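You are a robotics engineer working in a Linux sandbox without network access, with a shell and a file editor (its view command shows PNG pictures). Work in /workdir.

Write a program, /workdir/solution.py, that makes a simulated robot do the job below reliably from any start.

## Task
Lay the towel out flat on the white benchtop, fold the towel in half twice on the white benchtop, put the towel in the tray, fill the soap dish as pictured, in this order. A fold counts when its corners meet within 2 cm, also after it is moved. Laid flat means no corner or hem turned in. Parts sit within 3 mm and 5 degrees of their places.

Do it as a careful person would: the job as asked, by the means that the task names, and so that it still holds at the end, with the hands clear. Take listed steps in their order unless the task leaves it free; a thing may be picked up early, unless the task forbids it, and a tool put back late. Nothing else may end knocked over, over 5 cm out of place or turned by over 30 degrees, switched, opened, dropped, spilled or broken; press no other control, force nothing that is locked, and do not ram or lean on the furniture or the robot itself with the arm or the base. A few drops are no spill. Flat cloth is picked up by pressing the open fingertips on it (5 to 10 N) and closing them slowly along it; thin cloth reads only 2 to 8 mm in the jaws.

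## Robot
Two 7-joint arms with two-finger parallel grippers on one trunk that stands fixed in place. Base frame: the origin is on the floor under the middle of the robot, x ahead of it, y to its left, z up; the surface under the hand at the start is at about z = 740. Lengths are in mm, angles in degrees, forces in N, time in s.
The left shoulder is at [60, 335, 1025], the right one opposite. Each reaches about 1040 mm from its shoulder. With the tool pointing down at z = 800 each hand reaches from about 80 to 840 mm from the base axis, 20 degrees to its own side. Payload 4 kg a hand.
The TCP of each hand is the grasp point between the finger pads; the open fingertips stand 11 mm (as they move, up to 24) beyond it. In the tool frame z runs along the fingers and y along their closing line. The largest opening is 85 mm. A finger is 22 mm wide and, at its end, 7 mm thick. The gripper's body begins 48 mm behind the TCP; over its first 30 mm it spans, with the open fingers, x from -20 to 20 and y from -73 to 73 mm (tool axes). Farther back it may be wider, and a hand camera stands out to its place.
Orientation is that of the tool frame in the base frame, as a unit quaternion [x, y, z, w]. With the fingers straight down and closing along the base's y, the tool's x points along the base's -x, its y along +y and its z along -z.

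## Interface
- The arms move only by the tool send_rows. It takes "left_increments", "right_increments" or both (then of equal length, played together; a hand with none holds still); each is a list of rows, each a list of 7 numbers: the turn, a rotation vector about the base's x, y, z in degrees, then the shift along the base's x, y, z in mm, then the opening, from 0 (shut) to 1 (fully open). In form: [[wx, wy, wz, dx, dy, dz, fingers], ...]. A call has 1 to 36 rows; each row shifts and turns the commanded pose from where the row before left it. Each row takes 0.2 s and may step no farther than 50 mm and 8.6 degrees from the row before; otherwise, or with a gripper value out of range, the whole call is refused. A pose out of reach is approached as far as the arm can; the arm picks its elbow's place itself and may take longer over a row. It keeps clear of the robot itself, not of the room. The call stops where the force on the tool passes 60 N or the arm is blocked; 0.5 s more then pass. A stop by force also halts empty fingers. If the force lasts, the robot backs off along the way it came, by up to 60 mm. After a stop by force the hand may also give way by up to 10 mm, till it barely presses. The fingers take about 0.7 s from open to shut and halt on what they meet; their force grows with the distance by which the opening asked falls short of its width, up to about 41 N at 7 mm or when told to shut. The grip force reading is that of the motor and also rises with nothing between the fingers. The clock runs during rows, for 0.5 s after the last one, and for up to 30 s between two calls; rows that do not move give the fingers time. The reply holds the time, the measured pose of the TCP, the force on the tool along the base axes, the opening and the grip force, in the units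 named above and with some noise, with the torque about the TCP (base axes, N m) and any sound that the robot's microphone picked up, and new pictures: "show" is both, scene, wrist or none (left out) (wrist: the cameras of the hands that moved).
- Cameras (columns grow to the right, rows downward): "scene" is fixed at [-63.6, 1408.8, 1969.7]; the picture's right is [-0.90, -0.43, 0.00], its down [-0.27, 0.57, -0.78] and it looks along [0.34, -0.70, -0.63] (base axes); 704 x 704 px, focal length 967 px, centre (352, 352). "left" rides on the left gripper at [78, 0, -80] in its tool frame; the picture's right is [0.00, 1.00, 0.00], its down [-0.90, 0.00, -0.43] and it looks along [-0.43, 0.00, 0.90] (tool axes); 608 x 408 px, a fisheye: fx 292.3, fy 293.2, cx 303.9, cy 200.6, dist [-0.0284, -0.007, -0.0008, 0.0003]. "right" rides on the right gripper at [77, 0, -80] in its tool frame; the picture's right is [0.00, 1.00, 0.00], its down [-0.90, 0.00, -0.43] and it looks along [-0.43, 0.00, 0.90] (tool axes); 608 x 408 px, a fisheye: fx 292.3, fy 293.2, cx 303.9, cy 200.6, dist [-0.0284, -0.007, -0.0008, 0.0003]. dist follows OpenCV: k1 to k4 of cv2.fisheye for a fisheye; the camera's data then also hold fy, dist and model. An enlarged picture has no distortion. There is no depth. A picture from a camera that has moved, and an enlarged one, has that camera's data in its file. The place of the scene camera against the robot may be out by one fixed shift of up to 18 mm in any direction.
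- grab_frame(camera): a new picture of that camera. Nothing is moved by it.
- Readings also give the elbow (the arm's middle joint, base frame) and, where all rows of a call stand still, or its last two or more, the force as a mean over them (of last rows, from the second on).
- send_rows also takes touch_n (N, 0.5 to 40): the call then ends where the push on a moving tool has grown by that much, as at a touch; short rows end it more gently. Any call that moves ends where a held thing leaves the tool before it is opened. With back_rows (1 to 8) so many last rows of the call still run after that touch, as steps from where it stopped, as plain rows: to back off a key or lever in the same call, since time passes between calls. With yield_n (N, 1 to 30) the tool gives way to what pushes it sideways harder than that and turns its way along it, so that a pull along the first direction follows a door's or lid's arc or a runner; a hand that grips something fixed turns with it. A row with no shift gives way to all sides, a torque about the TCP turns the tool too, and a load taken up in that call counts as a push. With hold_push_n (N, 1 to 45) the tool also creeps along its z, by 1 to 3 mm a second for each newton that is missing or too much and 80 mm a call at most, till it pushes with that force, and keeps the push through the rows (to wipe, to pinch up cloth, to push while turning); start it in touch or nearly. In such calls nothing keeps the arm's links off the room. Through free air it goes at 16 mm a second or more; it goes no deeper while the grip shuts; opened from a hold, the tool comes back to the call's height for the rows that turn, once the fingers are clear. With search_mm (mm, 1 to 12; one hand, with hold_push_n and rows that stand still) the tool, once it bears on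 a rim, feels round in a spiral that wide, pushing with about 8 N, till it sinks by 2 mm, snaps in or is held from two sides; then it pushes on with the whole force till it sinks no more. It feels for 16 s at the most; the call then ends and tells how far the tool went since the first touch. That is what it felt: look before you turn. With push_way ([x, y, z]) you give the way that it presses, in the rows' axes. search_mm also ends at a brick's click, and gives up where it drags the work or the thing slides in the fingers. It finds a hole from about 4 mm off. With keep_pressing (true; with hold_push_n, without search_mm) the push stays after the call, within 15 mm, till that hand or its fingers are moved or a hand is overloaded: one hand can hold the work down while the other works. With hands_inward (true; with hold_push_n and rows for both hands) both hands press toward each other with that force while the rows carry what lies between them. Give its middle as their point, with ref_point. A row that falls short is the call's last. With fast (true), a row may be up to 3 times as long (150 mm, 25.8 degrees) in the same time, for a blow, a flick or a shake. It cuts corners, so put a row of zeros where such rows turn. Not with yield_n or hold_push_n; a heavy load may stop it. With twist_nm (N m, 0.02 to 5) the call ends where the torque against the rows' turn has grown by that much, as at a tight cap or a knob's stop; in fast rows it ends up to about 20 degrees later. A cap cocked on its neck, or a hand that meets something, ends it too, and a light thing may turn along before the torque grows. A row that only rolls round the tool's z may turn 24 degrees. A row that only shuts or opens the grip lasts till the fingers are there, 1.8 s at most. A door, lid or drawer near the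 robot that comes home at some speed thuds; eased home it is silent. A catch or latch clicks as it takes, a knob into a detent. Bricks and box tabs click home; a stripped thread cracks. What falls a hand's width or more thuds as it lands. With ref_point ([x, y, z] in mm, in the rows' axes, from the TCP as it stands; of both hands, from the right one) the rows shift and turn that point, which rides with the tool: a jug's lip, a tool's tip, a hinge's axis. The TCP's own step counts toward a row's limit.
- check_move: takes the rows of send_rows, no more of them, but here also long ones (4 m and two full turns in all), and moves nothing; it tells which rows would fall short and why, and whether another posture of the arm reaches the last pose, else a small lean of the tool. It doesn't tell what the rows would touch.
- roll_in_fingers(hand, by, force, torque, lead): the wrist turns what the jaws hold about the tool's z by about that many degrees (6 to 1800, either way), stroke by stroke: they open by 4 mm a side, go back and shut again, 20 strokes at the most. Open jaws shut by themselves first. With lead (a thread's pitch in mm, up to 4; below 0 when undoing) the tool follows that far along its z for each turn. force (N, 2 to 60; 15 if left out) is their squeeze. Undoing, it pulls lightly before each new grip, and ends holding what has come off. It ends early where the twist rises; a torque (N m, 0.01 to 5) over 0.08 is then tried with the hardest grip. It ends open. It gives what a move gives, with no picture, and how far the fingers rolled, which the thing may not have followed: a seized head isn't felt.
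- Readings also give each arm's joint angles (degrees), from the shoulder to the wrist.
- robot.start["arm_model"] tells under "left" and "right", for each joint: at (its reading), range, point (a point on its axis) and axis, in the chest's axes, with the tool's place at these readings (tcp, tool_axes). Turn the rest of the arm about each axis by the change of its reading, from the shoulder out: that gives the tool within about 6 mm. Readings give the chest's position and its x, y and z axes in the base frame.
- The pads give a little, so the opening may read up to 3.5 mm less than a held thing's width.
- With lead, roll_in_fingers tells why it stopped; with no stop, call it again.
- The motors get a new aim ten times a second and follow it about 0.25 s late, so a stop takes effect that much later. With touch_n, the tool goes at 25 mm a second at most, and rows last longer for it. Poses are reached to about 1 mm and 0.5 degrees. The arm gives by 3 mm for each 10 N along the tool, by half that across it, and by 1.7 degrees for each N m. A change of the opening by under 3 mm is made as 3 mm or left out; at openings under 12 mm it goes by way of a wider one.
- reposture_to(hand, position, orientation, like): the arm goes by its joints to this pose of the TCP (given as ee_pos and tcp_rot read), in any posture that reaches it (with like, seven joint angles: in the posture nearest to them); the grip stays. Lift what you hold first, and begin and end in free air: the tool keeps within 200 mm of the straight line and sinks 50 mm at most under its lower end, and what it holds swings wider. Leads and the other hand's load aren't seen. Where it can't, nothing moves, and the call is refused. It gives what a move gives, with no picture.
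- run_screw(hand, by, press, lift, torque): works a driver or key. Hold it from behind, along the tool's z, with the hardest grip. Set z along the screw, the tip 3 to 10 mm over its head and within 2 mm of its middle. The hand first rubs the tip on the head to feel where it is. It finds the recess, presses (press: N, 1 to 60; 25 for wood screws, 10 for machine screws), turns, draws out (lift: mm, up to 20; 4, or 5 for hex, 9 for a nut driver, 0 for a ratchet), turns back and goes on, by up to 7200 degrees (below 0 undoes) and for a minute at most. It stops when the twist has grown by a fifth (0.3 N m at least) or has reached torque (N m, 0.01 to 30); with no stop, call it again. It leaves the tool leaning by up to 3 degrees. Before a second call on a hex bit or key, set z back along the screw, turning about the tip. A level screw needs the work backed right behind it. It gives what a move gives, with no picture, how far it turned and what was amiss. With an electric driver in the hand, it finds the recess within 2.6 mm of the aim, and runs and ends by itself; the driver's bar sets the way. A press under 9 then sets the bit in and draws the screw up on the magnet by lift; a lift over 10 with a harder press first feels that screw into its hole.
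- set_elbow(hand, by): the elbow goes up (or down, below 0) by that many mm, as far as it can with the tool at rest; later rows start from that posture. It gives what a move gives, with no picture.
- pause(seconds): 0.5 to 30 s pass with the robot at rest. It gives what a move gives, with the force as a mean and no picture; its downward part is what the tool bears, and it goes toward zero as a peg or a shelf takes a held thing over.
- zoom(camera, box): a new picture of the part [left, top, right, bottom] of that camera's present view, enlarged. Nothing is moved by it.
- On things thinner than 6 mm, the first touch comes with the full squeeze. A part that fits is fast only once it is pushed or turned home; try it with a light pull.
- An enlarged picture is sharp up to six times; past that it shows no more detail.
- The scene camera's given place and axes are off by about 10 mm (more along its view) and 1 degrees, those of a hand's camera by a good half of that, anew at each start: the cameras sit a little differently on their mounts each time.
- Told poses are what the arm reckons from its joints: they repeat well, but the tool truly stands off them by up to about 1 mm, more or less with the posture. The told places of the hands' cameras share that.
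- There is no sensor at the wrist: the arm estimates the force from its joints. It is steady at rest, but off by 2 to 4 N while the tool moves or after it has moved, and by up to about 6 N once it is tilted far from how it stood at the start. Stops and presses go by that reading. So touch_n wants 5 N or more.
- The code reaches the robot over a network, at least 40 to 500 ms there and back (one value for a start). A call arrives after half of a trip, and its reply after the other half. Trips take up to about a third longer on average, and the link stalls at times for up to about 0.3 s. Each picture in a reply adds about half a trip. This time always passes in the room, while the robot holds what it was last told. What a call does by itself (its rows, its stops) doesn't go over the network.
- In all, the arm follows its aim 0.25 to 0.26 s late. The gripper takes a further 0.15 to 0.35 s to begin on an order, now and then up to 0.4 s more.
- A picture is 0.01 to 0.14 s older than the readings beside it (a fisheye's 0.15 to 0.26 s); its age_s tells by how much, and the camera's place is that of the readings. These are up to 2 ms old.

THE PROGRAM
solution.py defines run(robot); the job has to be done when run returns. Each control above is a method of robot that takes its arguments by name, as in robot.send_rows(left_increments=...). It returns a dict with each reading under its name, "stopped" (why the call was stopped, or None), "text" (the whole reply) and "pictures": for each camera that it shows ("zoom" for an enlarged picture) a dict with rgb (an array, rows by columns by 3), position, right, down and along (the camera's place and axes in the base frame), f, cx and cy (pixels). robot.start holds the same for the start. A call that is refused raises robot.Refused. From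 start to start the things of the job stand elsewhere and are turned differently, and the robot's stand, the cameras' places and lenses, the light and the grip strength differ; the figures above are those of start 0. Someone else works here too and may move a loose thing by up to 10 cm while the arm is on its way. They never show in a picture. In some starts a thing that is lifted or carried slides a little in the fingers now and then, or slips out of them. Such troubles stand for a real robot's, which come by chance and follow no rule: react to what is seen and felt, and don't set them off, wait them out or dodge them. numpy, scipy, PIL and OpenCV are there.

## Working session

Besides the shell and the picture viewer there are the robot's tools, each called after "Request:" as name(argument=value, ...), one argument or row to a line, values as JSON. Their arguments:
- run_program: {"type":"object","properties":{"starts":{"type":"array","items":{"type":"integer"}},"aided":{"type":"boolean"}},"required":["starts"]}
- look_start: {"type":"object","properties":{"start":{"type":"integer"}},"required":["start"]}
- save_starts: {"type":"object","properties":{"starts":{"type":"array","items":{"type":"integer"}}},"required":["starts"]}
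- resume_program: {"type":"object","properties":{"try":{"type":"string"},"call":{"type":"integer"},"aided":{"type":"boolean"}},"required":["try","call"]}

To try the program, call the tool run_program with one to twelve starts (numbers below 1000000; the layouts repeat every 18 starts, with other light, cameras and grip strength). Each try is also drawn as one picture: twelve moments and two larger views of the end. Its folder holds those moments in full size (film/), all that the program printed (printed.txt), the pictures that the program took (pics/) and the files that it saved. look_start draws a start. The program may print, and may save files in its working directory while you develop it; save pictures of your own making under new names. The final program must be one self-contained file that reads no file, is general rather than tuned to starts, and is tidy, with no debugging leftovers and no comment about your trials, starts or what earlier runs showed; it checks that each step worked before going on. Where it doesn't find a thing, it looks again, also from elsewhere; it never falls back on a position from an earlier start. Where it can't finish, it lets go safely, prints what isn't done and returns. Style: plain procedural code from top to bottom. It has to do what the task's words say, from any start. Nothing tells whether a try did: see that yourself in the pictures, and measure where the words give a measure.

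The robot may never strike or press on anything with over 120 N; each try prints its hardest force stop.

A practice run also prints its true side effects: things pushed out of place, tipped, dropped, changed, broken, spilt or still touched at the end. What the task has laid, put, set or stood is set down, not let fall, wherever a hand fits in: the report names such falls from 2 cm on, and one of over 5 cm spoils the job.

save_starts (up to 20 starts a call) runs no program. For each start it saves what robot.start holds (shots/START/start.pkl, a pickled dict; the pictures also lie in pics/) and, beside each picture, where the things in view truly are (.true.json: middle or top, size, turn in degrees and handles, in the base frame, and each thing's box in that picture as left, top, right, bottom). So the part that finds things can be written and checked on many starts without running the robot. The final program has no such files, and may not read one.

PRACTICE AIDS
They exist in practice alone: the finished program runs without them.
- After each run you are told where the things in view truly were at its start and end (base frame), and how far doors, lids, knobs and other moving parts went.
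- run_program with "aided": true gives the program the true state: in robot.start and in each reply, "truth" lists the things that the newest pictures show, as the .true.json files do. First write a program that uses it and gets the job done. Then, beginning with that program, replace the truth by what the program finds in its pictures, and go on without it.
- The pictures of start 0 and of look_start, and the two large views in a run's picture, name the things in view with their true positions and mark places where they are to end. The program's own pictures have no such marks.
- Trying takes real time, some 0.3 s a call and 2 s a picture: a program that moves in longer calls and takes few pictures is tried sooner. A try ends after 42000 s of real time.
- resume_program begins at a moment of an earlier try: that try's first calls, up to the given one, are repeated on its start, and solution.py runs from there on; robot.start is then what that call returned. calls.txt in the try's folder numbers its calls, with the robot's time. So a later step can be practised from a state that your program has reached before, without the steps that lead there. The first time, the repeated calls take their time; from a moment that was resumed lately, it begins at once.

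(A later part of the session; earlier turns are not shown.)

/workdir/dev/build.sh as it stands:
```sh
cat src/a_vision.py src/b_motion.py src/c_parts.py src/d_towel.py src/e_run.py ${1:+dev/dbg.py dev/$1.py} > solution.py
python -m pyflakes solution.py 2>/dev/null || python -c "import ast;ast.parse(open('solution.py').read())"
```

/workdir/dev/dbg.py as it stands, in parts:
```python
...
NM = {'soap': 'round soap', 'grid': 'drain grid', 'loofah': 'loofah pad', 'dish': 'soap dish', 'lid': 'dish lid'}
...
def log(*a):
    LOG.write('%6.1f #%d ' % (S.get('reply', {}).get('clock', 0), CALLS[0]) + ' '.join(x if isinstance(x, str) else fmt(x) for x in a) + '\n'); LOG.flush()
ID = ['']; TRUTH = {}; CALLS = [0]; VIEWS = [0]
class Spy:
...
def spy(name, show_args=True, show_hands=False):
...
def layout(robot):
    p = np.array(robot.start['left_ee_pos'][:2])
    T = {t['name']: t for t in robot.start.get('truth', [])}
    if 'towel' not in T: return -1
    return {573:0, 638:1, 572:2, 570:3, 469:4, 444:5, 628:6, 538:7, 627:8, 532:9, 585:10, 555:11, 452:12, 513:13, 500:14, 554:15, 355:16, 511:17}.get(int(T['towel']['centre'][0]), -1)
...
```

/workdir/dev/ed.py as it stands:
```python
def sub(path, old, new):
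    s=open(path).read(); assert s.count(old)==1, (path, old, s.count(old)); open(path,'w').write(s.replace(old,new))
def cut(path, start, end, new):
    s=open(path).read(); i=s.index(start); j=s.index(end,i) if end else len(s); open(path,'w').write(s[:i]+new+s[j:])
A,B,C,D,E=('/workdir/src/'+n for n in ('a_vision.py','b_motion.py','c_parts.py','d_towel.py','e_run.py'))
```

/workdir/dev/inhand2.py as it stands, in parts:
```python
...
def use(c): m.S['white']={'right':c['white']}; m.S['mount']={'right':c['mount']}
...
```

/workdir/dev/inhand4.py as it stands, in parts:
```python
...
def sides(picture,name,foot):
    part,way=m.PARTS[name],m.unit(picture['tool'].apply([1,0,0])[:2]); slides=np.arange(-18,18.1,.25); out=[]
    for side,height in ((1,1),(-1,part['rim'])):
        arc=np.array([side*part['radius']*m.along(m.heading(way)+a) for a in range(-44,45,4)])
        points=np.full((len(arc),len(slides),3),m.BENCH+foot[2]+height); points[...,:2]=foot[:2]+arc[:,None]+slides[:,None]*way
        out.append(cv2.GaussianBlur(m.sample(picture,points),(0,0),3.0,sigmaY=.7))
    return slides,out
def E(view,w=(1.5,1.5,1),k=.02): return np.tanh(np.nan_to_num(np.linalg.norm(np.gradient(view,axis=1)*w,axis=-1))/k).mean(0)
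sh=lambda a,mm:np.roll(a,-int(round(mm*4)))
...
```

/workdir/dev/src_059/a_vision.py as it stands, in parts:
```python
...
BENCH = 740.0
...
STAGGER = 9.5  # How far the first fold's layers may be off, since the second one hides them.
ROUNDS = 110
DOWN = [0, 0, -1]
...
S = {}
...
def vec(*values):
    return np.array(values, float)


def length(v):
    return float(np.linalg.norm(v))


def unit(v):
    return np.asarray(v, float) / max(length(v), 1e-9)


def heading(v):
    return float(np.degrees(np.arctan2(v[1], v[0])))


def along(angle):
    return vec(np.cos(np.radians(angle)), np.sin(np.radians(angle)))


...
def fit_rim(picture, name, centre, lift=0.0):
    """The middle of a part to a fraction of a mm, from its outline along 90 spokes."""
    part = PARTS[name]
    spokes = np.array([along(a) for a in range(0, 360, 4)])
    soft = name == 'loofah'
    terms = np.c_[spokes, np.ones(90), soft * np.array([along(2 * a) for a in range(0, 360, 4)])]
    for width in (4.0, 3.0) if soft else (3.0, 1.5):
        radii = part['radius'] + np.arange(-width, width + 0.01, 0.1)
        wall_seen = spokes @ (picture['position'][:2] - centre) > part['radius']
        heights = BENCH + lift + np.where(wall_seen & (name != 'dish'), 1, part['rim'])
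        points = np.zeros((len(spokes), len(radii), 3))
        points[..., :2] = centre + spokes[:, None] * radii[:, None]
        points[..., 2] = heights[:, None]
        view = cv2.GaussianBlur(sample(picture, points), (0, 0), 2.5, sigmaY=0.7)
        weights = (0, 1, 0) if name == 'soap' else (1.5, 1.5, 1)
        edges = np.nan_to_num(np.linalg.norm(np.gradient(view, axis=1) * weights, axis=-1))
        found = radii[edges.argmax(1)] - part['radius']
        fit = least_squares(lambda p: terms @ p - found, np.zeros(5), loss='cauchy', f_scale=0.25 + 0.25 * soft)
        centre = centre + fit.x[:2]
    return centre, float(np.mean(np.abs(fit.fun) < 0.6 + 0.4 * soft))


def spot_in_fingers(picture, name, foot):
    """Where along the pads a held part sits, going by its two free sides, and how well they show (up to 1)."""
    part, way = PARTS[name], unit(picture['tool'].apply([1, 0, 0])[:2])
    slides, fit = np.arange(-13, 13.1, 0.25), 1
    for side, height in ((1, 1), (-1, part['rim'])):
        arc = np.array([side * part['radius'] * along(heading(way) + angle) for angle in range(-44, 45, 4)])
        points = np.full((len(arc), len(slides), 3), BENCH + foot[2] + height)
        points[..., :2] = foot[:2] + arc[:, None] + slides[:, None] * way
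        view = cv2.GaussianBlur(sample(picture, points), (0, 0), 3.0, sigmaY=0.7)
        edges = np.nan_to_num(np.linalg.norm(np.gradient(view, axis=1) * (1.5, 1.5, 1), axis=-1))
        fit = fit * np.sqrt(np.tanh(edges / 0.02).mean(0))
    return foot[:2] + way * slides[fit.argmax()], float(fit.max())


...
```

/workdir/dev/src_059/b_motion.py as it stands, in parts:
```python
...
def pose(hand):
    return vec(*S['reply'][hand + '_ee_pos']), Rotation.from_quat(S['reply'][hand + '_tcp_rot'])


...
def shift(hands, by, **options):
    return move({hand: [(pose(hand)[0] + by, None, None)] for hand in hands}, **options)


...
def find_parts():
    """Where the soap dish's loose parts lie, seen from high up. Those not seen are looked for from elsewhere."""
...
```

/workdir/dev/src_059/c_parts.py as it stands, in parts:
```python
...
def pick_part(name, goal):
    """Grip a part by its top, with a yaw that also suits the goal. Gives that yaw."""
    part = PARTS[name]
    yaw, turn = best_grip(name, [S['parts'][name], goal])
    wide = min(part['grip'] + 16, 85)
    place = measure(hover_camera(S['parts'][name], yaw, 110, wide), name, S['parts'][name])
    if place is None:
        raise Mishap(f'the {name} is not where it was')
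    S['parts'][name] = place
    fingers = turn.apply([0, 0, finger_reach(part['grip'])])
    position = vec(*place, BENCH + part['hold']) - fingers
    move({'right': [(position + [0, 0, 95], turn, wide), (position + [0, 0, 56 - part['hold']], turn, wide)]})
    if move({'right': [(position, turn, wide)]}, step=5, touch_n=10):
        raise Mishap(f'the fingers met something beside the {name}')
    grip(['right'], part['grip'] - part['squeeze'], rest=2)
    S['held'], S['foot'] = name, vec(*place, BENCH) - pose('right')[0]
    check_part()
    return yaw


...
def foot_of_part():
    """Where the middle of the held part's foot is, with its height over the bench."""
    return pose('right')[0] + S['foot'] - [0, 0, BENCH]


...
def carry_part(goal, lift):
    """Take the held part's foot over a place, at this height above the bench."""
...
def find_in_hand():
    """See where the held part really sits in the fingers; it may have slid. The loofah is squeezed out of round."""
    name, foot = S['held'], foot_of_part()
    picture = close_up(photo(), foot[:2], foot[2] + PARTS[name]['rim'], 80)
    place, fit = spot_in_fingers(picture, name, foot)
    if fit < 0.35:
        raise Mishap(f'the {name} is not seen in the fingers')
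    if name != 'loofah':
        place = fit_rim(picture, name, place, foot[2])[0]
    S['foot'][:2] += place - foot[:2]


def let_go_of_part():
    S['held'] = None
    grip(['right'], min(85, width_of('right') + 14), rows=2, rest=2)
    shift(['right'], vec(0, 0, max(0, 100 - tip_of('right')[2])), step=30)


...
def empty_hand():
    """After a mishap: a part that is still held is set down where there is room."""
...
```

```bash
cd /workdir; python3 - <<'EOF'
s=open('dev/inhand4.py').read(); i=s.index("R={}")
s=s[:i]+'''
R={}
V={'w%g_%g_k%g'%(a,b,k):(lambda n,f,a=a,b=b,k=k:np.sqrt(sh(E(n,(a,a,b),k),-1)*sh(E(f,(a,a,b),k),1))) for a,b,k in ((1.5,1,.02),(3,1,.02),(5,1,.02),(5,.5,.02),(4,.3,.02),(4,0,.02),(3,0,.02),(3,.3,.02),(6,0,.02))}
for c in cs:
    use(c); s,(n,f)=sides(c['pic'],'loofah',np.r_[c['true'],40.]); ok=abs(s)<=13
    for k,g in V.items(): y=g(n,f)[ok]; R.setdefault(k,[]).append((int(c['tag']),s[ok][y.argmax()],y.max(),y.max()/y[abs(s[ok]-s[ok][y.argmax()])>3].max()))
for k,v in R.items():
    v=np.array(v); print('%16s mean %.2f sd %.2f worst %.1f fit min %.2f contrast min %.2f med %.2f'%(k,v[:,1].mean(),v[:,1].std(),abs(v[:,1]).max(),v[:,2].min(),v[:,3].min(),np.median(v[:,3])),[round(float(v[v[:,0]==t,1].mean()),1) for t in range(48,60)])
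'''
open('dev/inhand5.py','w').write(s)
EOF
python3 dev/inhand5.py; grep -h "!!" runs/05[0-8]*/log.txt | sed 's/^.*!! //' | cut -c1-70 | grep -i "loofah\|soap\|grid\|lid\|dish" | sort | uniq -c
```

```text
    w1.5_1_k0.02 mean -0.88 sd 1.07 worst 4.5 fit min 0.51 contrast min 1.06 med 1.51 [0.0, -1.0, -0.1, -2.2, -0.2, -1.4, -0.8, -0.3, -2.4, 0.3, -0.1, -0.6]
      w3_1_k0.02 mean -0.81 sd 0.98 worst 4.5 fit min 0.67 contrast min 1.06 med 1.80 [-0.1, -0.6, 0.0, -2.0, -0.4, -1.3, -0.8, -0.4, -2.5, 0.4, -0.1, -0.5]
      w5_1_k0.02 mean -0.77 sd 1.00 worst 4.5 fit min 0.72 contrast min 1.02 med 1.62 [-0.1, -0.6, 0.0, -2.0, -0.5, -1.3, -0.8, -0.4, -1.9, 0.4, -0.2, -0.4]
    w5_0.5_k0.02 mean -0.62 sd 0.85 worst 2.8 fit min 0.69 contrast min 1.01 med 1.75 [-0.1, -0.7, 0.0, -1.9, -0.5, -1.3, -0.8, -0.4, -0.4, 0.4, -0.2, -0.5]
    w4_0.3_k0.02 mean -0.58 sd 0.82 worst 2.5 fit min 0.65 contrast min 1.02 med 1.94 [-0.1, -0.7, 0.0, -1.9, -0.5, -1.3, -0.8, -0.4, -0.1, 0.4, -0.2, -0.5]
      w4_0_k0.02 mean -0.54 sd 0.80 worst 2.5 fit min 0.64 contrast min 1.02 med 2.00 [-0.1, -0.6, 0.0, -1.9, -0.5, -1.3, -0.8, -0.4, 0.3, 0.4, -0.1, -0.5]
      w3_0_k0.02 mean -0.55 sd 0.78 worst 2.5 fit min 0.58 contrast min 1.04 med 2.29 [-0.1, -0.6, 0.0, -1.9, -0.5, -1.3, -0.8, -0.4, 0.2, 0.4, -0.1, -0.5]
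    w3_0.3_k0.02 mean -0.59 sd 0.81 worst 2.5 fit min 0.59 contrast min 1.02 med 2.20 [-0.1, -0.6, 0.0, -1.9, -0.5, -1.3, -0.8, -0.4, -0.1, 0.3, -0.1, -0.5]
      w6_0_k0.02 mean -0.63 sd 0.86 worst 2.8 fit min 0.71 contrast min 1.02 med 1.69 [-0.1, -0.7, 0.0, -1.9, -0.6, -1.3, -0.9, -0.4, -0.4, 0.5, -0.3, -0.5]
      1 insert_part Mishap('the grid is not in the fingers') L(330,580,340) w8
      1 insert_part Mishap('the grid is not in the fingers') L(531,366,321) w8
      2 insert_part Mishap('the soap is not in the fingers') L(330,580,340) w8
      2 pick_part Mishap('the fingers met something beside the dish') L(330,58
      1 pick_part Mishap('the grid is not in the fingers') L(330,580,340) w85.
      1 pick_part Mishap('the grid is not in the fingers') L(648,266,322) w85.
      5 pick_part Mishap('the loofah is not in the fingers') L(330,580,340) w8
      2 pick_part Mishap('the soap is not in the fingers') L(330,580,340) w85.
      1 put_part_down Mishap('the grid is not in the fingers') L(330,580,340) 
      2 put_part_down Mishap('the lid is not in the fingers') L(330,580,340) w
      1 put_part_down Mishap('the loofah is not in the fingers') L(330,580,340
```

```bash
cd /workdir; python3 - <<'EOF'
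exec(open('dev/ed.py').read())
sub(A,'''    slides, fit = np.arange(-13, 13.1, 0.25), 1
    for side, height in ((1, 1), (-1, part['rim'])):
        arc = np.array([side * part['radius'] * along(heading(way) + angle) for angle in range(-44, 45, 4)])
''','''    slides, fit = np.arange(-13, 13.1, 0.25), 1
    # The loofah's sides are rounded and ribbed: only its tint tells where it ends.
    radius, weights = (part['radius'] - 1, (3, 3, 0)) if name == 'loofah' else (part['radius'], (1.5, 1.5, 1))
    for side, height in ((1, 1), (-1, part['rim'])):
        arc = np.array([side * radius * along(heading(way) + angle) for angle in range(-44, 45, 4)])
''')
sub(A,'''np.gradient(view, axis=1) * (1.5, 1.5, 1), axis=-1))
        fit = fit *''','''np.gradient(view, axis=1) * weights, axis=-1))
        fit = fit *''')
sub(C,'''    S['held'], S['foot'] = name, vec(*place, BENCH) - pose('right')[0]
''','''    foot, closing = vec(*place, BENCH) - pose('right')[0], turn.apply([0, 1, 0])
    S['held'], S['foot'] = name, foot - closing * (foot @ closing)
''')
sub(C,'''        place = fit_rim(picture, name, place, foot[2])[0]
    S['foot'][:2] += place - foot[:2]
''','''        S['foot'][:2] += fit_rim(picture, name, place, foot[2])[0] - foot[:2]
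    elif length(place - foot[:2]) > 1.6:
        S['foot'][:2] += place - foot[:2]
''')
sub(A,'ROUNDS = 110','ROUNDS = 150')
EOF
cat > dev/y6.py <<'EOF'
def make_room(): pass
def put_towel_away(): pass
_sif = spot_in_fingers; SL = [0, 0]
def spot_in_fingers(picture, name, foot):
    r = _sif(picture, name, foot); SL[:] = (r[0] - foot[:2]) @ unit(picture['tool'].apply([1, 0, 0])[:2]), r[1]; log('SLIDE', name, SL); return r
def put_dish_back():
    find_parts(); last = None; name = 'loofah'
    for n in range(6):
        try:
            home = S['parts'][name]; yaw = pick_part(name, home)
            if last: d = S['parts'][name] - last[0]; log('DROP', '%.2f %.2f' % (d @ along(last[1]), d @ along(last[1] + 90)), 'slide', last[2])
            carry_part(home, 80); find_in_hand()
            carry_part(home, 29); shift(['right'], vec(0, 0, 0), rows=2)
            last = foot_of_part()[:2], yaw, list(SL); let_go_of_part(); S['parts'][name] = last[0]
        except Mishap as e:
            log('MISHAP', repr(e)); last = None; empty_hand(); find_parts()
_fit = fit_part
def fit_part(name):
    _fit(name); log('IN', name, np.subtract(TRUTH[NM[name]]['centre'], TRUTH[NM['dish']]['centre']))
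spy('slide_soap')
real_run = run
def run(robot):
    ID[0] = 's%d' % layout(robot)
    try: real_run(Spy(robot))
    except Exception: log(traceback.format_exc()); raise
    raise RuntimeError('end of the experiment')
EOF
sh dev/build.sh y6
```

```text
(no output)
```

Request:
run_program(
  starts=[60,61,62,63,64,65,66,67,68,56,70,51],
  aided=true,
)

```text
start 60: the program crashed; ended at 321 s after 193 calls; force stops 0; side effects: none; picture: runs/060_start60/film.png
truly, at the start (base frame, mm): towel middle [628.0, 61.0, 761.0], its own corners [[719.0, 104.0, 743.0], [655.0, -36.0, 743.0], [632.0, -87.0, 785.0], [596.0, 184.0, 743.0]], 32% lying open; white benchtop top [750.0, 10.0, 740.0], turned -90.0 degrees; wash tray top [618.0, 335.0, 746.0], turned -121.0 degrees; soap dish middle [649.0, -324.0, 765.0], turned 170.0 degrees; drain grid middle [617.0, -443.0, 746.0], turned 100.0 degrees; loofah pad middle [568.0, -223.0, 745.0], turned 173.0 degrees; round soap middle [499.0, -304.0, 748.0], turned 53.0 degrees; dish lid middle [769.0, -369.0, 754.0], turned 18.0 degrees; tray middle [618.0, 335.0, 754.0], turned -121.0 degrees
truly, at the end (base frame, mm): towel middle [628.0, 61.0, 761.0], its own corners [[719.0, 104.0, 743.0], [655.0, -36.0, 743.0], [632.0, -87.0, 785.0], [596.0, 184.0, 743.0]], 32% lying open; white benchtop top [750.0, 10.0, 740.0], turned -90.0 degrees; wash tray top [618.0, 335.0, 746.0], turned -121.0 degrees; soap dish middle [649.0, -323.0, 765.0], turned 169.0 degrees; drain grid middle [649.0, -322.0, 751.0], turned 97.0 degrees; loofah pad middle [649.0, -322.0, 762.0], turned 169.0 degrees; round soap middle [649.0, -322.0, 775.0], turned 54.0 degrees; dish lid middle [648.0, -322.0, 799.0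], turned 18.0 degrees; turmeric carton middle [500.0, -665.0, 749.0], turned -82.0 degrees; gift box left front ear middle [490.0, -795.0, 741.0], turned to -0.0 degrees (shut 90.0, open 0.0); peel carton middle [600.0, -660.0, 749.0], turned -100.0 degrees
truly, parts that move: gift box left side turns from 90 (shut) to 0 (open) degrees: -0 at the start, -0 to -0 on the way, -0 at the end; gift box left back ear turns from 90 (shut) to 0 (open) degrees: 0 at the start, 0 to 0 on the way, 0 at the end; gift box left front ear turns from 90 (shut) to 0 (open) degrees: -0 at the start, -0 to -0 on the way, -0 at the end; gift box left lid wing turns from 90 (shut) to 0 (open) degrees: 0 at the start, 0 to 0 on the way, 0 at the end
Traceback (most recent call last):
  File "solution.py", line 1694, in run
    raise RuntimeError('end of the experiment')
RuntimeError: end of the experiment

start 61: the program crashed; ended at 238 s after 193 calls; force stops 0; side effects: none; picture: runs/060_start61/film.png
truly, at the start (base frame, mm): towel middle [538.0, 117.0, 762.0], its own corners [[626.0, 158.0, 743.0], [564.0, 17.0, 743.0], [577.0, 29.0, 763.0], [507.0, 236.0, 743.0]], 28% lying open; white benchtop top [750.0, 60.0, 740.0], turned -90.0 degrees; wash tray top [700.0, 394.0, 746.0], turned -80.0 degrees; soap dish middle [433.0, -331.0, 765.0], turned -60.0 degrees; drain grid middle [525.0, -172.0, 746.0], turned 33.0 degrees; loofah pad middle [432.0, -90.0, 745.0], turned -179.0 degrees; round soap middle [586.0, -292.0, 748.0], turned -96.0 degrees; dish lid middle [808.0, -345.0, 754.0], turned 30.0 degrees
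truly, at the end (base frame, mm): towel middle [538.0, 117.0, 762.0], its own corners [[626.0, 158.0, 743.0], [564.0, 17.0, 743.0], [577.0, 29.0, 763.0], [507.0, 236.0, 743.0]], 28% lying open; white benchtop top [750.0, 60.0, 740.0], turned -90.0 degrees; wash tray top [700.0, 394.0, 746.0], turned -80.0 degrees; soap dish middle [433.0, -331.0, 765.0], turned -60.0 degrees; drain grid middle [434.0, -331.0, 751.0], turned 33.0 degrees; loofah pad middle [434.0, -332.0, 762.0], turned -169.0 degrees; round soap middle [432.0, -331.0, 775.0], turned -100.0 degrees; dish lid middle [434.0, -331.0, 799.0], turned 32.0 degrees; turmeric carton middle [500.0, -615.0, 749.0], turned -82.0 degrees; gift box left front ear middle [490.0, -745.0, 741.0], turned to -0.0 degrees (shut 90.0, open 0.0); peel carton middle [600.0, -610.0, 749.0], turned -100.0 degrees
truly, parts that move: gift box left front ear turns from 90 (shut) to 0 (open) degrees: -0 at the start, -0 to -0 on the way, -0 at the end; gift box left side turns from 90 (shut) to 0 (open) degrees: -0 at the start, -0 to -0 on the way, -0 at the end; gift box left back ear turns from 90 (shut) to 0 (open) degrees: 0 at the start, 0 to 0 on the way, 0 at the end; gift box left lid wing turns from 90 (shut) to 0 (open) degrees: 0 at the start, 0 to 0 on the way, 0 at the end
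Traceback (most recent call last):
  File "solution.py", line 1694, in run
    raise RuntimeError('end of the experiment')
RuntimeError: end of the experiment

start 62: the program crashed; ended at 310 s after 207 calls; force stops 0; side effects: none; picture: runs/060_start62/film.png
truly, at the start (base frame, mm): towel middle [627.0, 94.0, 761.0], its own corners [[710.0, 154.0, 743.0], [662.0, 17.0, 743.0], [656.0, -52.0, 781.0], [583.0, 203.0, 743.0]], 32% lying open; white benchtop top [750.0, 60.0, 740.0], turned -90.0 degrees; wash tray top [628.0, 330.0, 746.0], turned -97.0 degrees; soap dish middle [550.0, -206.0, 765.0], turned -164.0 degrees; drain grid middle [468.0, -414.0, 746.0], turned 75.0 degrees; loofah pad middle [721.0, -208.0, 745.0], turned 13.0 degrees; round soap middle [518.0, -315.0, 748.0], turned 60.0 degrees; dish lid middle [656.0, -348.0, 754.0], turned -44.0 degrees; peel carton middle [600.0, -610.0, 749.0], turned -100.0 degrees; turmeric carton middle [500.0, -615.0, 749.0], turned -82.0 degrees; tray middle [628.0, 330.0, 754.0], turned -97.0 degrees; soap leaflet middle [890.0, -127.0, 873.0], turned -90.0 degrees; rosewater carton middle [690.0, -615.0, 749.0], turned -86.0 degrees
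truly, at the end (base frame, mm): towel middle [627.0, 94.0, 761.0], its own corners [[710.0, 154.0, 743.0], [662.0, 17.0, 743.0], [656.0, -52.0, 781.0], [583.0, 203.0, 743.0]], 32% lying open; white benchtop top [750.0, 60.0, 740.0], turned -90.0 degrees; wash tray top [628.0, 330.0, 746.0], turned -97.0 degrees; soap dish middle [550.0, -206.0, 765.0], turned -164.0 degrees; drain grid middle [549.0, -205.0, 751.0], turned 75.0 degrees; loofah pad middle [550.0, -206.0, 762.0], turned 4.0 degrees; round soap middle [551.0, -206.0, 775.0], turned 59.0 degrees; dish lid middle [550.0, -206.0, 799.0], turned -44.0 degrees; turmeric carton middle [500.0, -615.0, 749.0], turned -82.0 degrees; gift box left front ear middle [490.0, -745.0, 741.0], turned to -0.0 degrees (shut 90.0, open 0.0); peel carton middle [600.0, -610.0, 749.0], turned -100.0 degrees
truly, parts that move: gift box left front ear turns from 90 (shut) to 0 (open) degrees: -0 at the start, -0 to -0 on the way, -0 at the end; gift box left side turns from 90 (shut) to 0 (open) degrees: -0 at the start, -0 to -0 on the way, -0 at the end; gift box left back ear turns from 90 (shut) to 0 (open) degrees: 0 at the start, 0 to 0 on the way, 0 at the end; gift box wall top turns from 90 (shut) to 0 (open) degrees: -0 at the start, -0 to -0 on the way, -0 at the end; gift box front wall turns from 90 (shut) to 0 (open) degrees: -0 at the start, -0 to -0 on the way, -0 at the end; gift box left lid wing turns from 90 (shut) to 0 (open) degrees: 0 at the start, 0 to 0 on the way, 0 at the end
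Traceback (most recent call last):
  File "solution.py", line 1694, in run
    raise RuntimeError('end of the experiment')
RuntimeError: end of the experiment

start 63: the program crashed; ended at 302 s after 193 calls; force stops 0; side effects: none; picture: runs/060_start63/film.png
truly, at the start (base frame, mm): towel middle [532.0, 142.0, 761.0], its own corners [[627.0, 171.0, 743.0], [537.0, 48.0, 743.0], [541.0, 39.0, 777.0], [523.0, 261.0, 743.0]], 28% lying open; white benchtop top [750.0, 110.0, 740.0], turned -90.0 degrees; wash tray top [634.0, 455.0, 746.0], turned -117.0 degrees; soap dish middle [430.0, -136.0, 765.0], turned 78.0 degrees; drain grid middle [479.0, -2.0, 746.0], turned 132.0 degrees; loofah pad middle [734.0, -177.0, 745.0], turned -62.0 degrees; round soap middle [481.0, -236.0, 748.0], turned 29.0 degrees; dish lid middle [599.0, -231.0, 754.0], turned 110.0 degrees; tray middle [634.0, 455.0, 754.0], turned -117.0 degrees
truly, at the end (base frame, mm): towel middle [532.0, 141.0, 760.0], its own corners [[627.0, 171.0, 743.0], [538.0, 49.0, 743.0], [538.0, 39.0, 776.0], [523.0, 261.0, 743.0]], 29% lying open; white benchtop top [750.0, 110.0, 740.0], turned -90.0 degrees; wash tray top [634.0, 455.0, 746.0], turned -117.0 degrees; soap dish middle [430.0, -136.0, 765.0], turned 78.0 degrees; drain grid middle [429.0, -136.0, 751.0], turned 132.0 degrees; loofah pad middle [431.0, -135.0, 762.0], turned -56.0 degrees; round soap middle [429.0, -136.0, 775.0], turned 32.0 degrees; dish lid middle [430.0, -135.0, 799.0], turned 110.0 degrees; turmeric carton middle [500.0, -565.0, 749.0], turned -82.0 degrees; gift box left front ear middle [490.0, -694.0, 741.0], turned to -0.0 degrees (shut 90.0, open 0.0); gift box inner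 wall middle [438.0, -800.0, 741.0], turned to 0.0 degrees (shut 90.0, open 0.0); gift box wall top middle [465.0, -800.0, 741.0], turned to -0.0 degrees (shut 90.0, open 0.0); peel carton middle [600.0, -560.0, 749.0], turned -100.0 degrees; gift box front wall middle [492.0, -800.0, 741.0], turned to -0.0 degrees (shut 90.0, open 0.0)
truly, parts that move: gift box left front ear turns from 90 (shut) to 0 (open) degrees: -0 at the start, -0 to -0 on the way, -0 at the end; gift box front wall turns from 90 (shut) to 0 (open) degrees: -0 at the start, -0 to -0 on the way, -0 at the end; gift box inner wall turns from 90 (shut) to 0 (open) degrees: 0 at the start, 0 to 0 on the way, 0 at the end; gift box wall top turns from 90 (shut) to 0 (open) degrees: -0 at the start, -0 to -0 on the way, -0 at the end
Traceback (most recent call last):
  File "solution.py", line 1694, in run
    raise RuntimeError('end of the experiment')
RuntimeError: end of the experiment

start 64: the program crashed; ended at 287 s after 191 calls; force stops 0; side effects: none; picture: runs/060_start64/film.png
truly, at the start (base frame, mm): towel middle [585.0, 63.0, 761.0], its own corners [[670.0, 107.0, 743.0], [614.0, -34.0, 743.0], [626.0, -21.0, 761.0], [547.0, 180.0, 743.0]], 28% lying open; white benchtop top [700.0, 60.0, 740.0], turned -90.0 degrees; wash tray top [538.0, 322.0, 746.0], turned -91.0 degrees; soap dish middle [629.0, -161.0, 765.0], turned -116.0 degrees; drain grid middle [469.0, -232.0, 746.0], turned 113.0 degrees; loofah pad middle [572.0, -299.0, 745.0], turned 134.0 degrees; round soap middle [486.0, -338.0, 748.0], turned -64.0 degrees; dish lid middle [412.0, -87.0, 754.0], turned -180.0 degrees; tray middle [538.0, 322.0, 754.0], turned -91.0 degrees
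truly, at the end (base frame, mm): towel middle [585.0, 63.0, 761.0], its own corners [[670.0, 107.0, 743.0], [614.0, -34.0, 743.0], [626.0, -21.0, 761.0], [547.0, 180.0, 743.0]], 28% lying open; white benchtop top [700.0, 60.0, 740.0], turned -90.0 degrees; wash tray top [538.0, 322.0, 746.0], turned -91.0 degrees; soap dish middle [630.0, -161.0, 765.0], turned -115.0 degrees; drain grid middle [629.0, -162.0, 751.0], turned 118.0 degrees; loofah pad middle [630.0, -161.0, 762.0], turned 146.0 degrees; round soap middle [629.0, -161.0, 775.0], turned -64.0 degrees; dish lid middle [630.0, -162.0, 799.0], turned -180.0 degrees; turmeric carton middle [450.0, -615.0, 749.0], turned -82.0 degrees; gift box left front ear middle [440.0, -745.0, 741.0], turned to -0.0 degrees (shut 90.0, open 0.0); peel carton middle [550.0, -610.0, 749.0], turned -100.0 degrees; gift box left side middle [540.0, -744.0, 741.0], turned to -0.0 degrees (shut 90.0, open 0.0); gift box inner wall middle [387.0, -850.0, 741.0], turned to 0.0 degrees (shut 90.0, open 0.0); gift box wall top middle [414.0, -850.0, 741.0], turned to -0.0 degrees (shut 90.0, open 0.0)
truly, parts that move: gift box left front ear turns from 90 (shut) to 0 (open) degrees: -0 at the start, -0 to -0 on the way, -0 at the end; gift box left side turns from 90 (shut) to 0 (open) degrees: -0 at the start, -0 to -0 on the way, -0 at the end; gift box left back ear turns from 90 (shut) to 0 (open) degrees: 0 at the start, 0 to 0 on the way, 0 at the end; gift box left lid wing turns from 90 (shut) to 0 (open) degrees: 0 at the start, 0 to 0 on the way, 0 at the end; gift box inner wall turns from 90 (shut) to 0 (open) degrees: 0 at the start, 0 to 0 on the way, 0 at the end; gift box wall top turns from 90 (shut) to 0 (open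) degrees: -0 at the start, -0 to -0 on the way, -0 at the end
Traceback (most recent call last):
  File "solution.py", line 1694, in run
    raise RuntimeError('end of the experiment')
RuntimeError: end of the experiment

start 65: the program crashed; ended at 257 s after 193 calls; force stops 0; side effects: none; picture: runs/060_start65/film.png
truly, at the start (base frame, mm): towel middle [555.0, 72.0, 761.0], its own corners [[643.0, 117.0, 743.0], [581.0, -25.0, 743.0], [592.0, -16.0, 764.0], [519.0, 190.0, 743.0]], 28% lying open; white benchtop top [700.0, 60.0, 740.0], turned -90.0 degrees; wash tray top [580.0, 362.0, 746.0], turned -74.0 degrees; soap dish middle [647.0, -149.0, 765.0], turned -49.0 degrees; drain grid middle [446.0, -382.0, 746.0], turned 83.0 degrees; loofah pad middle [646.0, -265.0, 745.0], turned -111.0 degrees; round soap middle [506.0, -307.0, 748.0], turned 96.0 degrees; dish lid middle [531.0, -204.0, 754.0], turned -37.0 degrees
truly, at the end (base frame, mm): towel middle [555.0, 72.0, 761.0], its own corners [[643.0, 117.0, 743.0], [581.0, -25.0, 743.0], [592.0, -16.0, 764.0], [519.0, 190.0, 743.0]], 28% lying open; white benchtop top [700.0, 60.0, 740.0], turned -90.0 degrees; wash tray top [580.0, 362.0, 746.0], turned -74.0 degrees; soap dish middle [647.0, -149.0, 765.0], turned -49.0 degrees; drain grid middle [646.0, -148.0, 751.0], turned 83.0 degrees; loofah pad middle [647.0, -149.0, 762.0], turned -108.0 degrees; round soap middle [647.0, -149.0, 775.0], turned 94.0 degrees; dish lid middle [647.0, -150.0, 799.0], turned -37.0 degrees; turmeric carton middle [450.0, -615.0, 749.0], turned -82.0 degrees; gift box left front ear middle [440.0, -745.0, 741.0], turned to -0.0 degrees (shut 90.0, open 0.0); peel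 carton middle [550.0, -610.0, 749.0], turned -100.0 degrees; gift box left side middle [540.0, -744.0, 741.0], turned to -0.0 degrees (shut 90.0, open 0.0); gift box inner wall middle [387.0, -850.0, 741.0], turned to 0.0 degrees (shut 90.0, open 0.0); gift box wall top middle [414.0, -850.0, 741.0], turned to -0.0 degrees (shut 90.0, open 0.0)
truly, parts that move: gift box left front ear turns from 90 (shut) to 0 (open) degrees: -0 at the start, -0 to -0 on the way, -0 at the end; gift box left side turns from 90 (shut) to 0 (open) degrees: -0 at the start, -0 to -0 on the way, -0 at the end; gift box left back ear turns from 90 (shut) to 0 (open) degrees: 0 at the start, 0 to 0 on the way, 0 at the end; gift box wall top turns from 90 (shut) to 0 (open) degrees: -0 at the start, -0 to -0 on the way, -0 at the end; gift box inner wall turns from 90 (shut) to 0 (open) degrees: 0 at the start, 0 to 0 on the way, 0 at the end
Traceback (most recent call last):
  File "solution.py", line 1694, in run
    raise RuntimeError('end of the experiment')
RuntimeError: end of the experiment

start 66: the program crashed; ended at 265 s after 193 calls; force stops 0; side effects: none; picture: runs/060_start66/film.png
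truly, at the start (base frame, mm): towel middle [452.0, -37.0, 761.0], its own corners [[543.0, 3.0, 743.0], [472.0, -133.0, 743.0], [492.0, -115.0, 763.0], [430.0, 74.0, 743.0]], 27% lying open; white benchtop top [700.0, -40.0, 740.0], turned -90.0 degrees; wash tray top [616.0, 239.0, 746.0], turned -107.0 degrees; soap dish middle [565.0, -353.0, 765.0], turned -92.0 degrees; drain grid middle [417.0, -298.0, 746.0], turned 141.0 degrees; loofah pad middle [659.0, -331.0, 745.0], turned 152.0 degrees; round soap middle [528.0, -477.0, 748.0], turned -158.0 degrees; dish lid middle [723.0, -461.0, 754.0], turned 82.0 degrees; turmeric carton middle [450.0, -715.0, 749.0], turned -82.0 degrees; tray middle [616.0, 239.0, 754.0], turned -107.0 degrees; peel carton middle [550.0, -710.0, 749.0], turned -100.0 degrees
truly, at the end (base frame, mm): towel middle [452.0, -37.0, 761.0], its own corners [[543.0, 3.0, 743.0], [472.0, -133.0, 743.0], [492.0, -115.0, 763.0], [430.0, 74.0, 743.0]], 27% lying open; white benchtop top [700.0, -40.0, 740.0], turned -90.0 degrees; soap dish middle [565.0, -353.0, 765.0], turned -93.0 degrees; drain grid middle [565.0, -353.0, 751.0], turned 140.0 degrees; loofah pad middle [565.0, -353.0, 762.0], turned 155.0 degrees; round soap middle [565.0, -352.0, 775.0], turned -158.0 degrees; dish lid middle [565.0, -353.0, 799.0], turned 82.0 degrees; turmeric carton middle [450.0, -715.0, 749.0], turned -82.0 degrees; peel carton middle [550.0, -710.0, 749.0], turned -100.0 degrees
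truly, parts that move: gift box left front ear turns from 90 (shut) to 0 (open) degrees: -0 at the start, -0 to -0 on the way, -0 at the end; gift box left side turns from 90 (shut) to 0 (open) degrees: -0 at the start, -0 to -0 on the way, -0 at the end; gift box left back ear turns from 90 (shut) to 0 (open) degrees: 0 at the start, 0 to 0 on the way, 0 at the end; gift box front wall turns from 90 (shut) to 0 (open) degrees: -0 at the start, -0 to -0 on the way, -0 at the end; gift box wall top turns from 90 (shut) to 0 (open) degrees: -0 at the start, -0 to -0 on the way, -0 at the end; gift box left lid wing turns from 90 (shut) to 0 (open) degrees: 0 at the start, 0 to 0 on the way, 0 at the end
Traceback (most recent call last):
  File "solution.py", line 1694, in run
    raise RuntimeError('end of the experiment')
RuntimeError: end of the experiment

start 67: the program crashed; ended at 270 s after 207 calls; force stops 0; side effects: none; picture: runs/060_start67/film.png
truly, at the start (base frame, mm): towel middle [513.0, -47.0, 761.0], its own corners [[615.0, -44.0, 743.0], [506.0, -147.0, 743.0], [466.0, -180.0, 783.0], [536.0, 63.0, 744.0]], 30% lying open; white benchtop top [700.0, -40.0, 740.0], turned -90.0 degrees; wash tray top [541.0, 256.0, 746.0], turned -120.0 degrees; soap dish middle [438.0, -444.0, 765.0], turned -171.0 degrees; drain grid middle [431.0, -280.0, 746.0], turned 147.0 degrees; loofah pad middle [658.0, -409.0, 745.0], turned -170.0 degrees; round soap middle [576.0, -505.0, 748.0], turned -55.0 degrees; dish lid middle [569.0, -374.0, 754.0], turned -171.0 degrees; turmeric carton middle [450.0, -715.0, 749.0], turned -82.0 degrees; peel carton middle [550.0, -710.0, 749.0], turned -100.0 degrees; tray middle [541.0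, 256.0, 754.0], turned -120.0 degrees; rosewater carton middle [640.0, -715.0, 749.0], turned -86.0 degrees; soap leaflet middle [866.0, -168.0, 873.0], turned -100.0 degrees
truly, at the end (base frame, mm): towel middle [513.0, -47.0, 761.0], its own corners [[615.0, -44.0, 743.0], [506.0, -147.0, 743.0], [466.0, -180.0, 783.0], [536.0, 63.0, 744.0]], 30% lying open; white benchtop top [700.0, -40.0, 740.0], turned -90.0 degrees; wash tray top [541.0, 256.0, 746.0], turned -120.0 degrees; soap dish middle [439.0, -444.0, 765.0], turned -170.0 degrees; drain grid middle [439.0, -444.0, 751.0], turned 151.0 degrees; loofah pad middle [439.0, -444.0, 762.0], turned -170.0 degrees; round soap middle [439.0, -444.0, 775.0], turned -56.0 degrees; dish lid middle [439.0, -445.0, 799.0], turned -171.0 degrees; turmeric carton middle [450.0, -715.0, 749.0], turned -82.0 degrees; peel carton middle [550.0, -710.0, 749.0], turned -100.0 degrees
truly, parts that move: gift box left front ear turns from 90 (shut) to 0 (open) degrees: -0 at the start, -0 to -0 on the way, -0 at the end; gift box left side turns from 90 (shut) to 0 (open) degrees: -0 at the start, -0 to -0 on the way, -0 at the end; gift box left back ear turns from 90 (shut) to 0 (open) degrees: 0 at the start, 0 to 0 on the way, 0 at the end; gift box front wall turns from 90 (shut) to 0 (open) degrees: -0 at the start, -0 to -0 on the way, -0 at the end; gift box wall top turns from 90 (shut) to 0 (open) degrees: -0 at the start, -0 to -0 on the way, -0 at the end; gift box left lid wing turns from 90 (shut) to 0 (open) degrees: 0 at the start, 0 to 0 on the way, 0 at the end
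Traceback (most recent call last):
  File "solution.py", line 1694, in run
    raise RuntimeError('end of the experiment')
RuntimeError: end of the experiment

start 68: the program crashed; ended at 270 s after 193 calls; force stops 0; side effects: none; picture: runs/060_start68/film.png
truly, at the start (base frame, mm): towel middle [500.0, -15.0, 762.0], its own corners [[598.0, 1.0, 743.0], [500.0, -114.0, 743.0], [484.0, -141.0, 785.0], [499.0, 111.0, 743.0]], 30% lying open; white benchtop top [650.0, -90.0, 740.0], turned -90.0 degrees; wash tray top [566.0, 275.0, 746.0], turned -86.0 degrees; soap dish middle [521.0, -298.0, 765.0], turned 177.0 degrees; drain grid middle [405.0, -337.0, 746.0], turned -99.0 degrees; loofah pad middle [637.0, -530.0, 745.0], turned 81.0 degrees; round soap middle [374.0, -544.0, 748.0], turned 109.0 degrees; dish lid middle [542.0, -459.0, 754.0], turned 166.0 degrees; turmeric carton middle [400.0, -765.0, 749.0], turned -82.0 degrees; peel carton middle [500.0, -760.0, 749.0], turned -100.0 degrees; tray middle [566.0, 275.0, 754.0], turned -86.0 degrees
truly, at the end (base frame, mm): towel middle [500.0, -15.0, 762.0], its own corners [[598.0, 1.0, 743.0], [500.0, -114.0, 743.0], [484.0, -141.0, 785.0], [499.0, 111.0, 743.0]], 30% lying open; white benchtop top [650.0, -90.0, 740.0], turned -90.0 degrees; wash tray top [566.0, 275.0, 746.0], turned -86.0 degrees; soap dish middle [521.0, -298.0, 765.0], turned 177.0 degrees; drain grid middle [520.0, -299.0, 751.0], turned -97.0 degrees; loofah pad middle [522.0, -297.0, 762.0], turned 78.0 degrees; round soap middle [520.0, -298.0, 775.0], turned 103.0 degrees; dish lid middle [521.0, -299.0, 799.0], turned 166.0 degrees; turmeric carton middle [400.0, -765.0, 749.0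], turned -82.0 degrees; cooler shelf middle [545.0, 705.0, 756.0], turned -90.0 degrees; peel carton middle [500.0, -760.0, 749.0], turned -100.0 degrees; shelf rest middle [545.0, 705.0, 746.0], turned -90.0 degrees; funnel middle [500.0, 785.0, 755.0], turned -90.0 degrees
truly, parts that move: gift box left front ear turns from 90 (shut) to 0 (open) degrees: -0 at the start, -0 to -0 on the way, -0 at the end; gift box left side turns from 90 (shut) to 0 (open) degrees: -0 at the start, -0 to -0 on the way, -0 at the end; gift box left back ear turns from 90 (shut) to 0 (open) degrees: 0 at the start, 0 to 0 on the way, 0 at the end; gift box left lid wing turns from 90 (shut) to 0 (open) degrees: 0 at the start, 0 to 0 on the way, 0 at the end
Traceback (most recent call last):
  File "solution.py", line 1694, in run
    raise RuntimeError('end of the experiment')
RuntimeError: end of the experiment

start 56: the program crashed; ended at 244 s after 193 calls; force stops 0; side effects: none; picture: runs/060_start56/film.png
truly, at the start (base frame, mm): towel middle [572.0, -6.0, 761.0], its own corners [[667.0, 21.0, 743.0], [579.0, -104.0, 743.0], [599.0, -100.0, 763.0], [563.0, 114.0, 743.0]], 28% lying open; white benchtop top [700.0, -40.0, 740.0], turned -90.0 degrees; wash tray top [537.0, 276.0, 746.0], turned -67.0 degrees; soap dish middle [557.0, -476.0, 765.0], turned -8.0 degrees; drain grid middle [571.0, -345.0, 746.0], turned -15.0 degrees; loofah pad middle [706.0, -421.0, 745.0], turned 107.0 degrees; round soap middle [469.0, -370.0, 748.0], turned -76.0 degrees; dish lid middle [672.0, -212.0, 754.0], turned -82.0 degrees; tray middle [537.0, 276.0, 754.0], turned -67.0 degrees; peel carton middle [550.0, -710.0, 749.0], turned -100.0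 degrees; turmeric carton middle [450.0, -715.0, 749.0], turned -82.0 degrees
truly, at the end (base frame, mm): towel middle [572.0, -6.0, 761.0], its own corners [[667.0, 21.0, 743.0], [579.0, -104.0, 743.0], [599.0, -100.0, 763.0], [563.0, 114.0, 743.0]], 28% lying open; white benchtop top [700.0, -40.0, 740.0], turned -90.0 degrees; wash tray top [537.0, 276.0, 746.0], turned -67.0 degrees; soap dish middle [558.0, -476.0, 765.0], turned -8.0 degrees; drain grid middle [558.0, -476.0, 751.0], turned -17.0 degrees; loofah pad middle [557.0, -476.0, 762.0], turned 100.0 degrees; round soap middle [557.0, -474.0, 775.0], turned -78.0 degrees; dish lid middle [558.0, -477.0, 799.0], turned -82.0 degrees; turmeric carton middle [450.0, -715.0, 749.0], turned -82.0 degrees; peel carton middle [550.0, -710.0, 749.0], turned -100.0 degrees
truly, parts that move: gift box left front ear turns from 90 (shut) to 0 (open) degrees: -0 at the start, -0 to -0 on the way, -0 at the end; gift box left back ear turns from 90 (shut) to 0 (open) degrees: 0 at the start, 0 to 0 on the way, 0 at the end; gift box left lid wing turns from 90 (shut) to 0 (open) degrees: 0 at the start, 0 to 0 on the way, 0 at the end; gift box left side turns from 90 (shut) to 0 (open) degrees: -0 at the start, -0 to -0 on the way, -0 at the end
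Traceback (most recent call last):
  File "solution.py", line 1694, in run
    raise RuntimeError('end of the experiment')
RuntimeError: end of the experiment

start 70: the program crashed; ended at 283 s after 204 calls; force stops 0; side effects: none; picture: runs/060_start70/film.png
truly, at the start (base frame, mm): towel middle [355.0, 68.0, 762.0], its own corners [[437.0, 123.0, 743.0], [402.0, -24.0, 743.0], [411.0, -4.0, 760.0], [305.0, 181.0, 743.0]], 28% lying open; white benchtop top [600.0, 60.0, 740.0], turned -90.0 degrees; wash tray top [441.0, 365.0, 746.0], turned -66.0 degrees; soap dish middle [412.0, -161.0, 765.0], turned 91.0 degrees; drain grid middle [294.0, -119.0, 746.0], turned -5.0 degrees; loofah pad middle [546.0, -254.0, 745.0], turned -119.0 degrees; round soap middle [285.0, -390.0, 748.0], turned 116.0 degrees; dish lid middle [418.0, -336.0, 754.0], turned 129.0 degrees; soap leaflet middle [762.0, -140.0, 873.0], turned -75.0 degrees; tray middle [441.0, 365.0, 754.0], turned -66.0 degrees
truly, at the end (base frame, mm): towel middle [355.0, 68.0, 762.0], its own corners [[437.0, 123.0, 743.0], [402.0, -24.0, 743.0], [411.0, -4.0, 760.0], [305.0, 181.0, 743.0]], 28% lying open; white benchtop top [600.0, 60.0, 740.0], turned -90.0 degrees; wash tray top [441.0, 365.0, 746.0], turned -66.0 degrees; soap dish middle [413.0, -160.0, 765.0], turned 90.0 degrees; drain grid middle [414.0, -160.0, 751.0], turned -7.0 degrees; loofah pad middle [413.0, -160.0, 762.0], turned -115.0 degrees; round soap middle [414.0, -159.0, 775.0], turned 116.0 degrees; dish lid middle [413.0, -160.0, 799.0], turned 129.0 degrees; turmeric carton middle [350.0, -615.0, 749.0], turned -82.0 degrees; peel carton middle [450.0, -610.0, 749.0], turned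 -100.0 degrees; gift box left front ear middle [340.0, -745.0, 741.0], turned to -0.0 degrees (shut 90.0, open 0.0); gift box left side middle [440.0, -744.0, 741.0], turned to -0.0 degrees (shut 90.0, open 0.0); rosewater carton middle [540.0, -615.0, 749.0], turned -86.0 degrees; tray middle [441.0, 365.0, 754.0], turned -66.0 degrees; gift box left back ear middle [538.0, -745.0, 741.0], turned to 0.0 degrees (shut 90.0, open 0.0); gift box front wall middle [342.0, -850.0, 741.0], turned to -0.0 degrees (shut 90.0, open 0.0)
truly, parts that move: gift box left front ear turns from 90 (shut) to 0 (open) degrees: -0 at the start, -0 to -0 on the way, -0 at the end; gift box left side turns from 90 (shut) to 0 (open) degrees: -0 at the start, -0 to -0 on the way, -0 at the end; gift box inner wall turns from 90 (shut) to 0 (open) degrees: 0 at the start, 0 to 0 on the way, 0 at the end; gift box wall top turns from 90 (shut) to 0 (open) degrees: -0 at the start, -0 to -0 on the way, -0 at the end; gift box left back ear turns from 90 (shut) to 0 (open) degrees: 0 at the start, 0 to 0 on the way, 0 at the end; gift box front wall turns from 90 (shut) to 0 (open) degrees: -0 at the start, -0 to -0 on the way, -0 at the end
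Traceback (most recent call last):
  File "solution.py", line 1694, in run
    raise RuntimeError('end of the experiment')
RuntimeError: end of the experiment

start 51: the program crashed; ended at 240 s after 191 calls; force stops 0; side effects: none; picture: runs/060_start51/film.png
truly, at the start (base frame, mm): towel middle [554.0, 134.0, 761.0], its own corners [[653.0, 125.0, 743.0], [525.0, 45.0, 743.0], [516.0, 17.0, 783.0], [592.0, 251.0, 744.0]], 29% lying open; white benchtop top [700.0, 110.0, 740.0], turned -90.0 degrees; wash tray top [516.0, 447.0, 746.0], turned -73.0 degrees; soap dish middle [429.0, -36.0, 765.0], turned -179.0 degrees; drain grid middle [559.0, -90.0, 746.0], turned -152.0 degrees; loofah pad middle [473.0, -346.0, 745.0], turned 175.0 degrees; round soap middle [388.0, -227.0, 748.0], turned 175.0 degrees; dish lid middle [573.0, -288.0, 754.0], turned 75.0 degrees; tray middle [516.0, 447.0, 754.0], turned -73.0 degrees; soap leaflet middle [887.0, -129.0, 873.0], turned -74.0 degrees
truly, at the end (base frame, mm): towel middle [554.0, 134.0, 761.0], its own corners [[653.0, 125.0, 743.0], [525.0, 45.0, 743.0], [516.0, 17.0, 783.0], [592.0, 251.0, 744.0]], 29% lying open; white benchtop top [700.0, 110.0, 740.0], turned -90.0 degrees; wash tray top [516.0, 447.0, 746.0], turned -73.0 degrees; soap dish middle [431.0, -35.0, 765.0], turned -179.0 degrees; drain grid middle [431.0, -36.0, 751.0], turned -175.0 degrees; loofah pad middle [431.0, -35.0, 762.0], turned 171.0 degrees; round soap middle [432.0, -35.0, 775.0], turned 174.0 degrees; dish lid middle [431.0, -35.0, 799.0], turned 75.0 degrees; turmeric carton middle [450.0, -565.0, 749.0], turned -82.0 degrees; gift box left front ear middle [440.0, -694.0, 741.0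], turned to -0.0 degrees (shut 90.0, open 0.0); peel carton middle [550.0, -560.0, 749.0], turned -100.0 degrees; tray middle [516.0, 447.0, 754.0], turned -73.0 degrees; gift box inner wall middle [388.0, -800.0, 741.0], turned to 0.0 degrees (shut 90.0, open 0.0); gift box wall top middle [415.0, -800.0, 741.0], turned to -0.0 degrees (shut 90.0, open 0.0); gift box left side middle [540.0, -694.0, 741.0], turned to -0.0 degrees (shut 90.0, open 0.0); gift box front wall middle [442.0, -800.0, 741.0], turned to -0.0 degrees (shut 90.0, open 0.0)
truly, parts that move: gift box left front ear turns from 90 (shut) to 0 (open) degrees: -0 at the start, -0 to -0 on the way, -0 at the end; gift box left side turns from 90 (shut) to 0 (open) degrees: -0 at the start, -0 to -0 on the way, -0 at the end; gift box left back ear turns from 90 (shut) to 0 (open) degrees: 0 at the start, 0 to 0 on the way, 0 at the end; gift box left lid wing turns from 90 (shut) to 0 (open) degrees: 0 at the start, 0 to 0 on the way, 0 at the end; gift box front wall turns from 90 (shut) to 0 (open) degrees: -0 at the start, -0 to -0 on the way, -0 at the end; gift box inner wall turns from 90 (shut) to 0 (open) degrees: 0 at the start, 0 to 0 on the way, 0 at the end; gift box wall top turns from 90 (shut) to 0 (open) degrees: -0 at the start, -0 to -0 on the way, -0 at the end
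Traceback (most recent call last):
  File "solution.py", line 1694, in run
    raise RuntimeError('end of the experiment')
RuntimeError: end of the experiment
```

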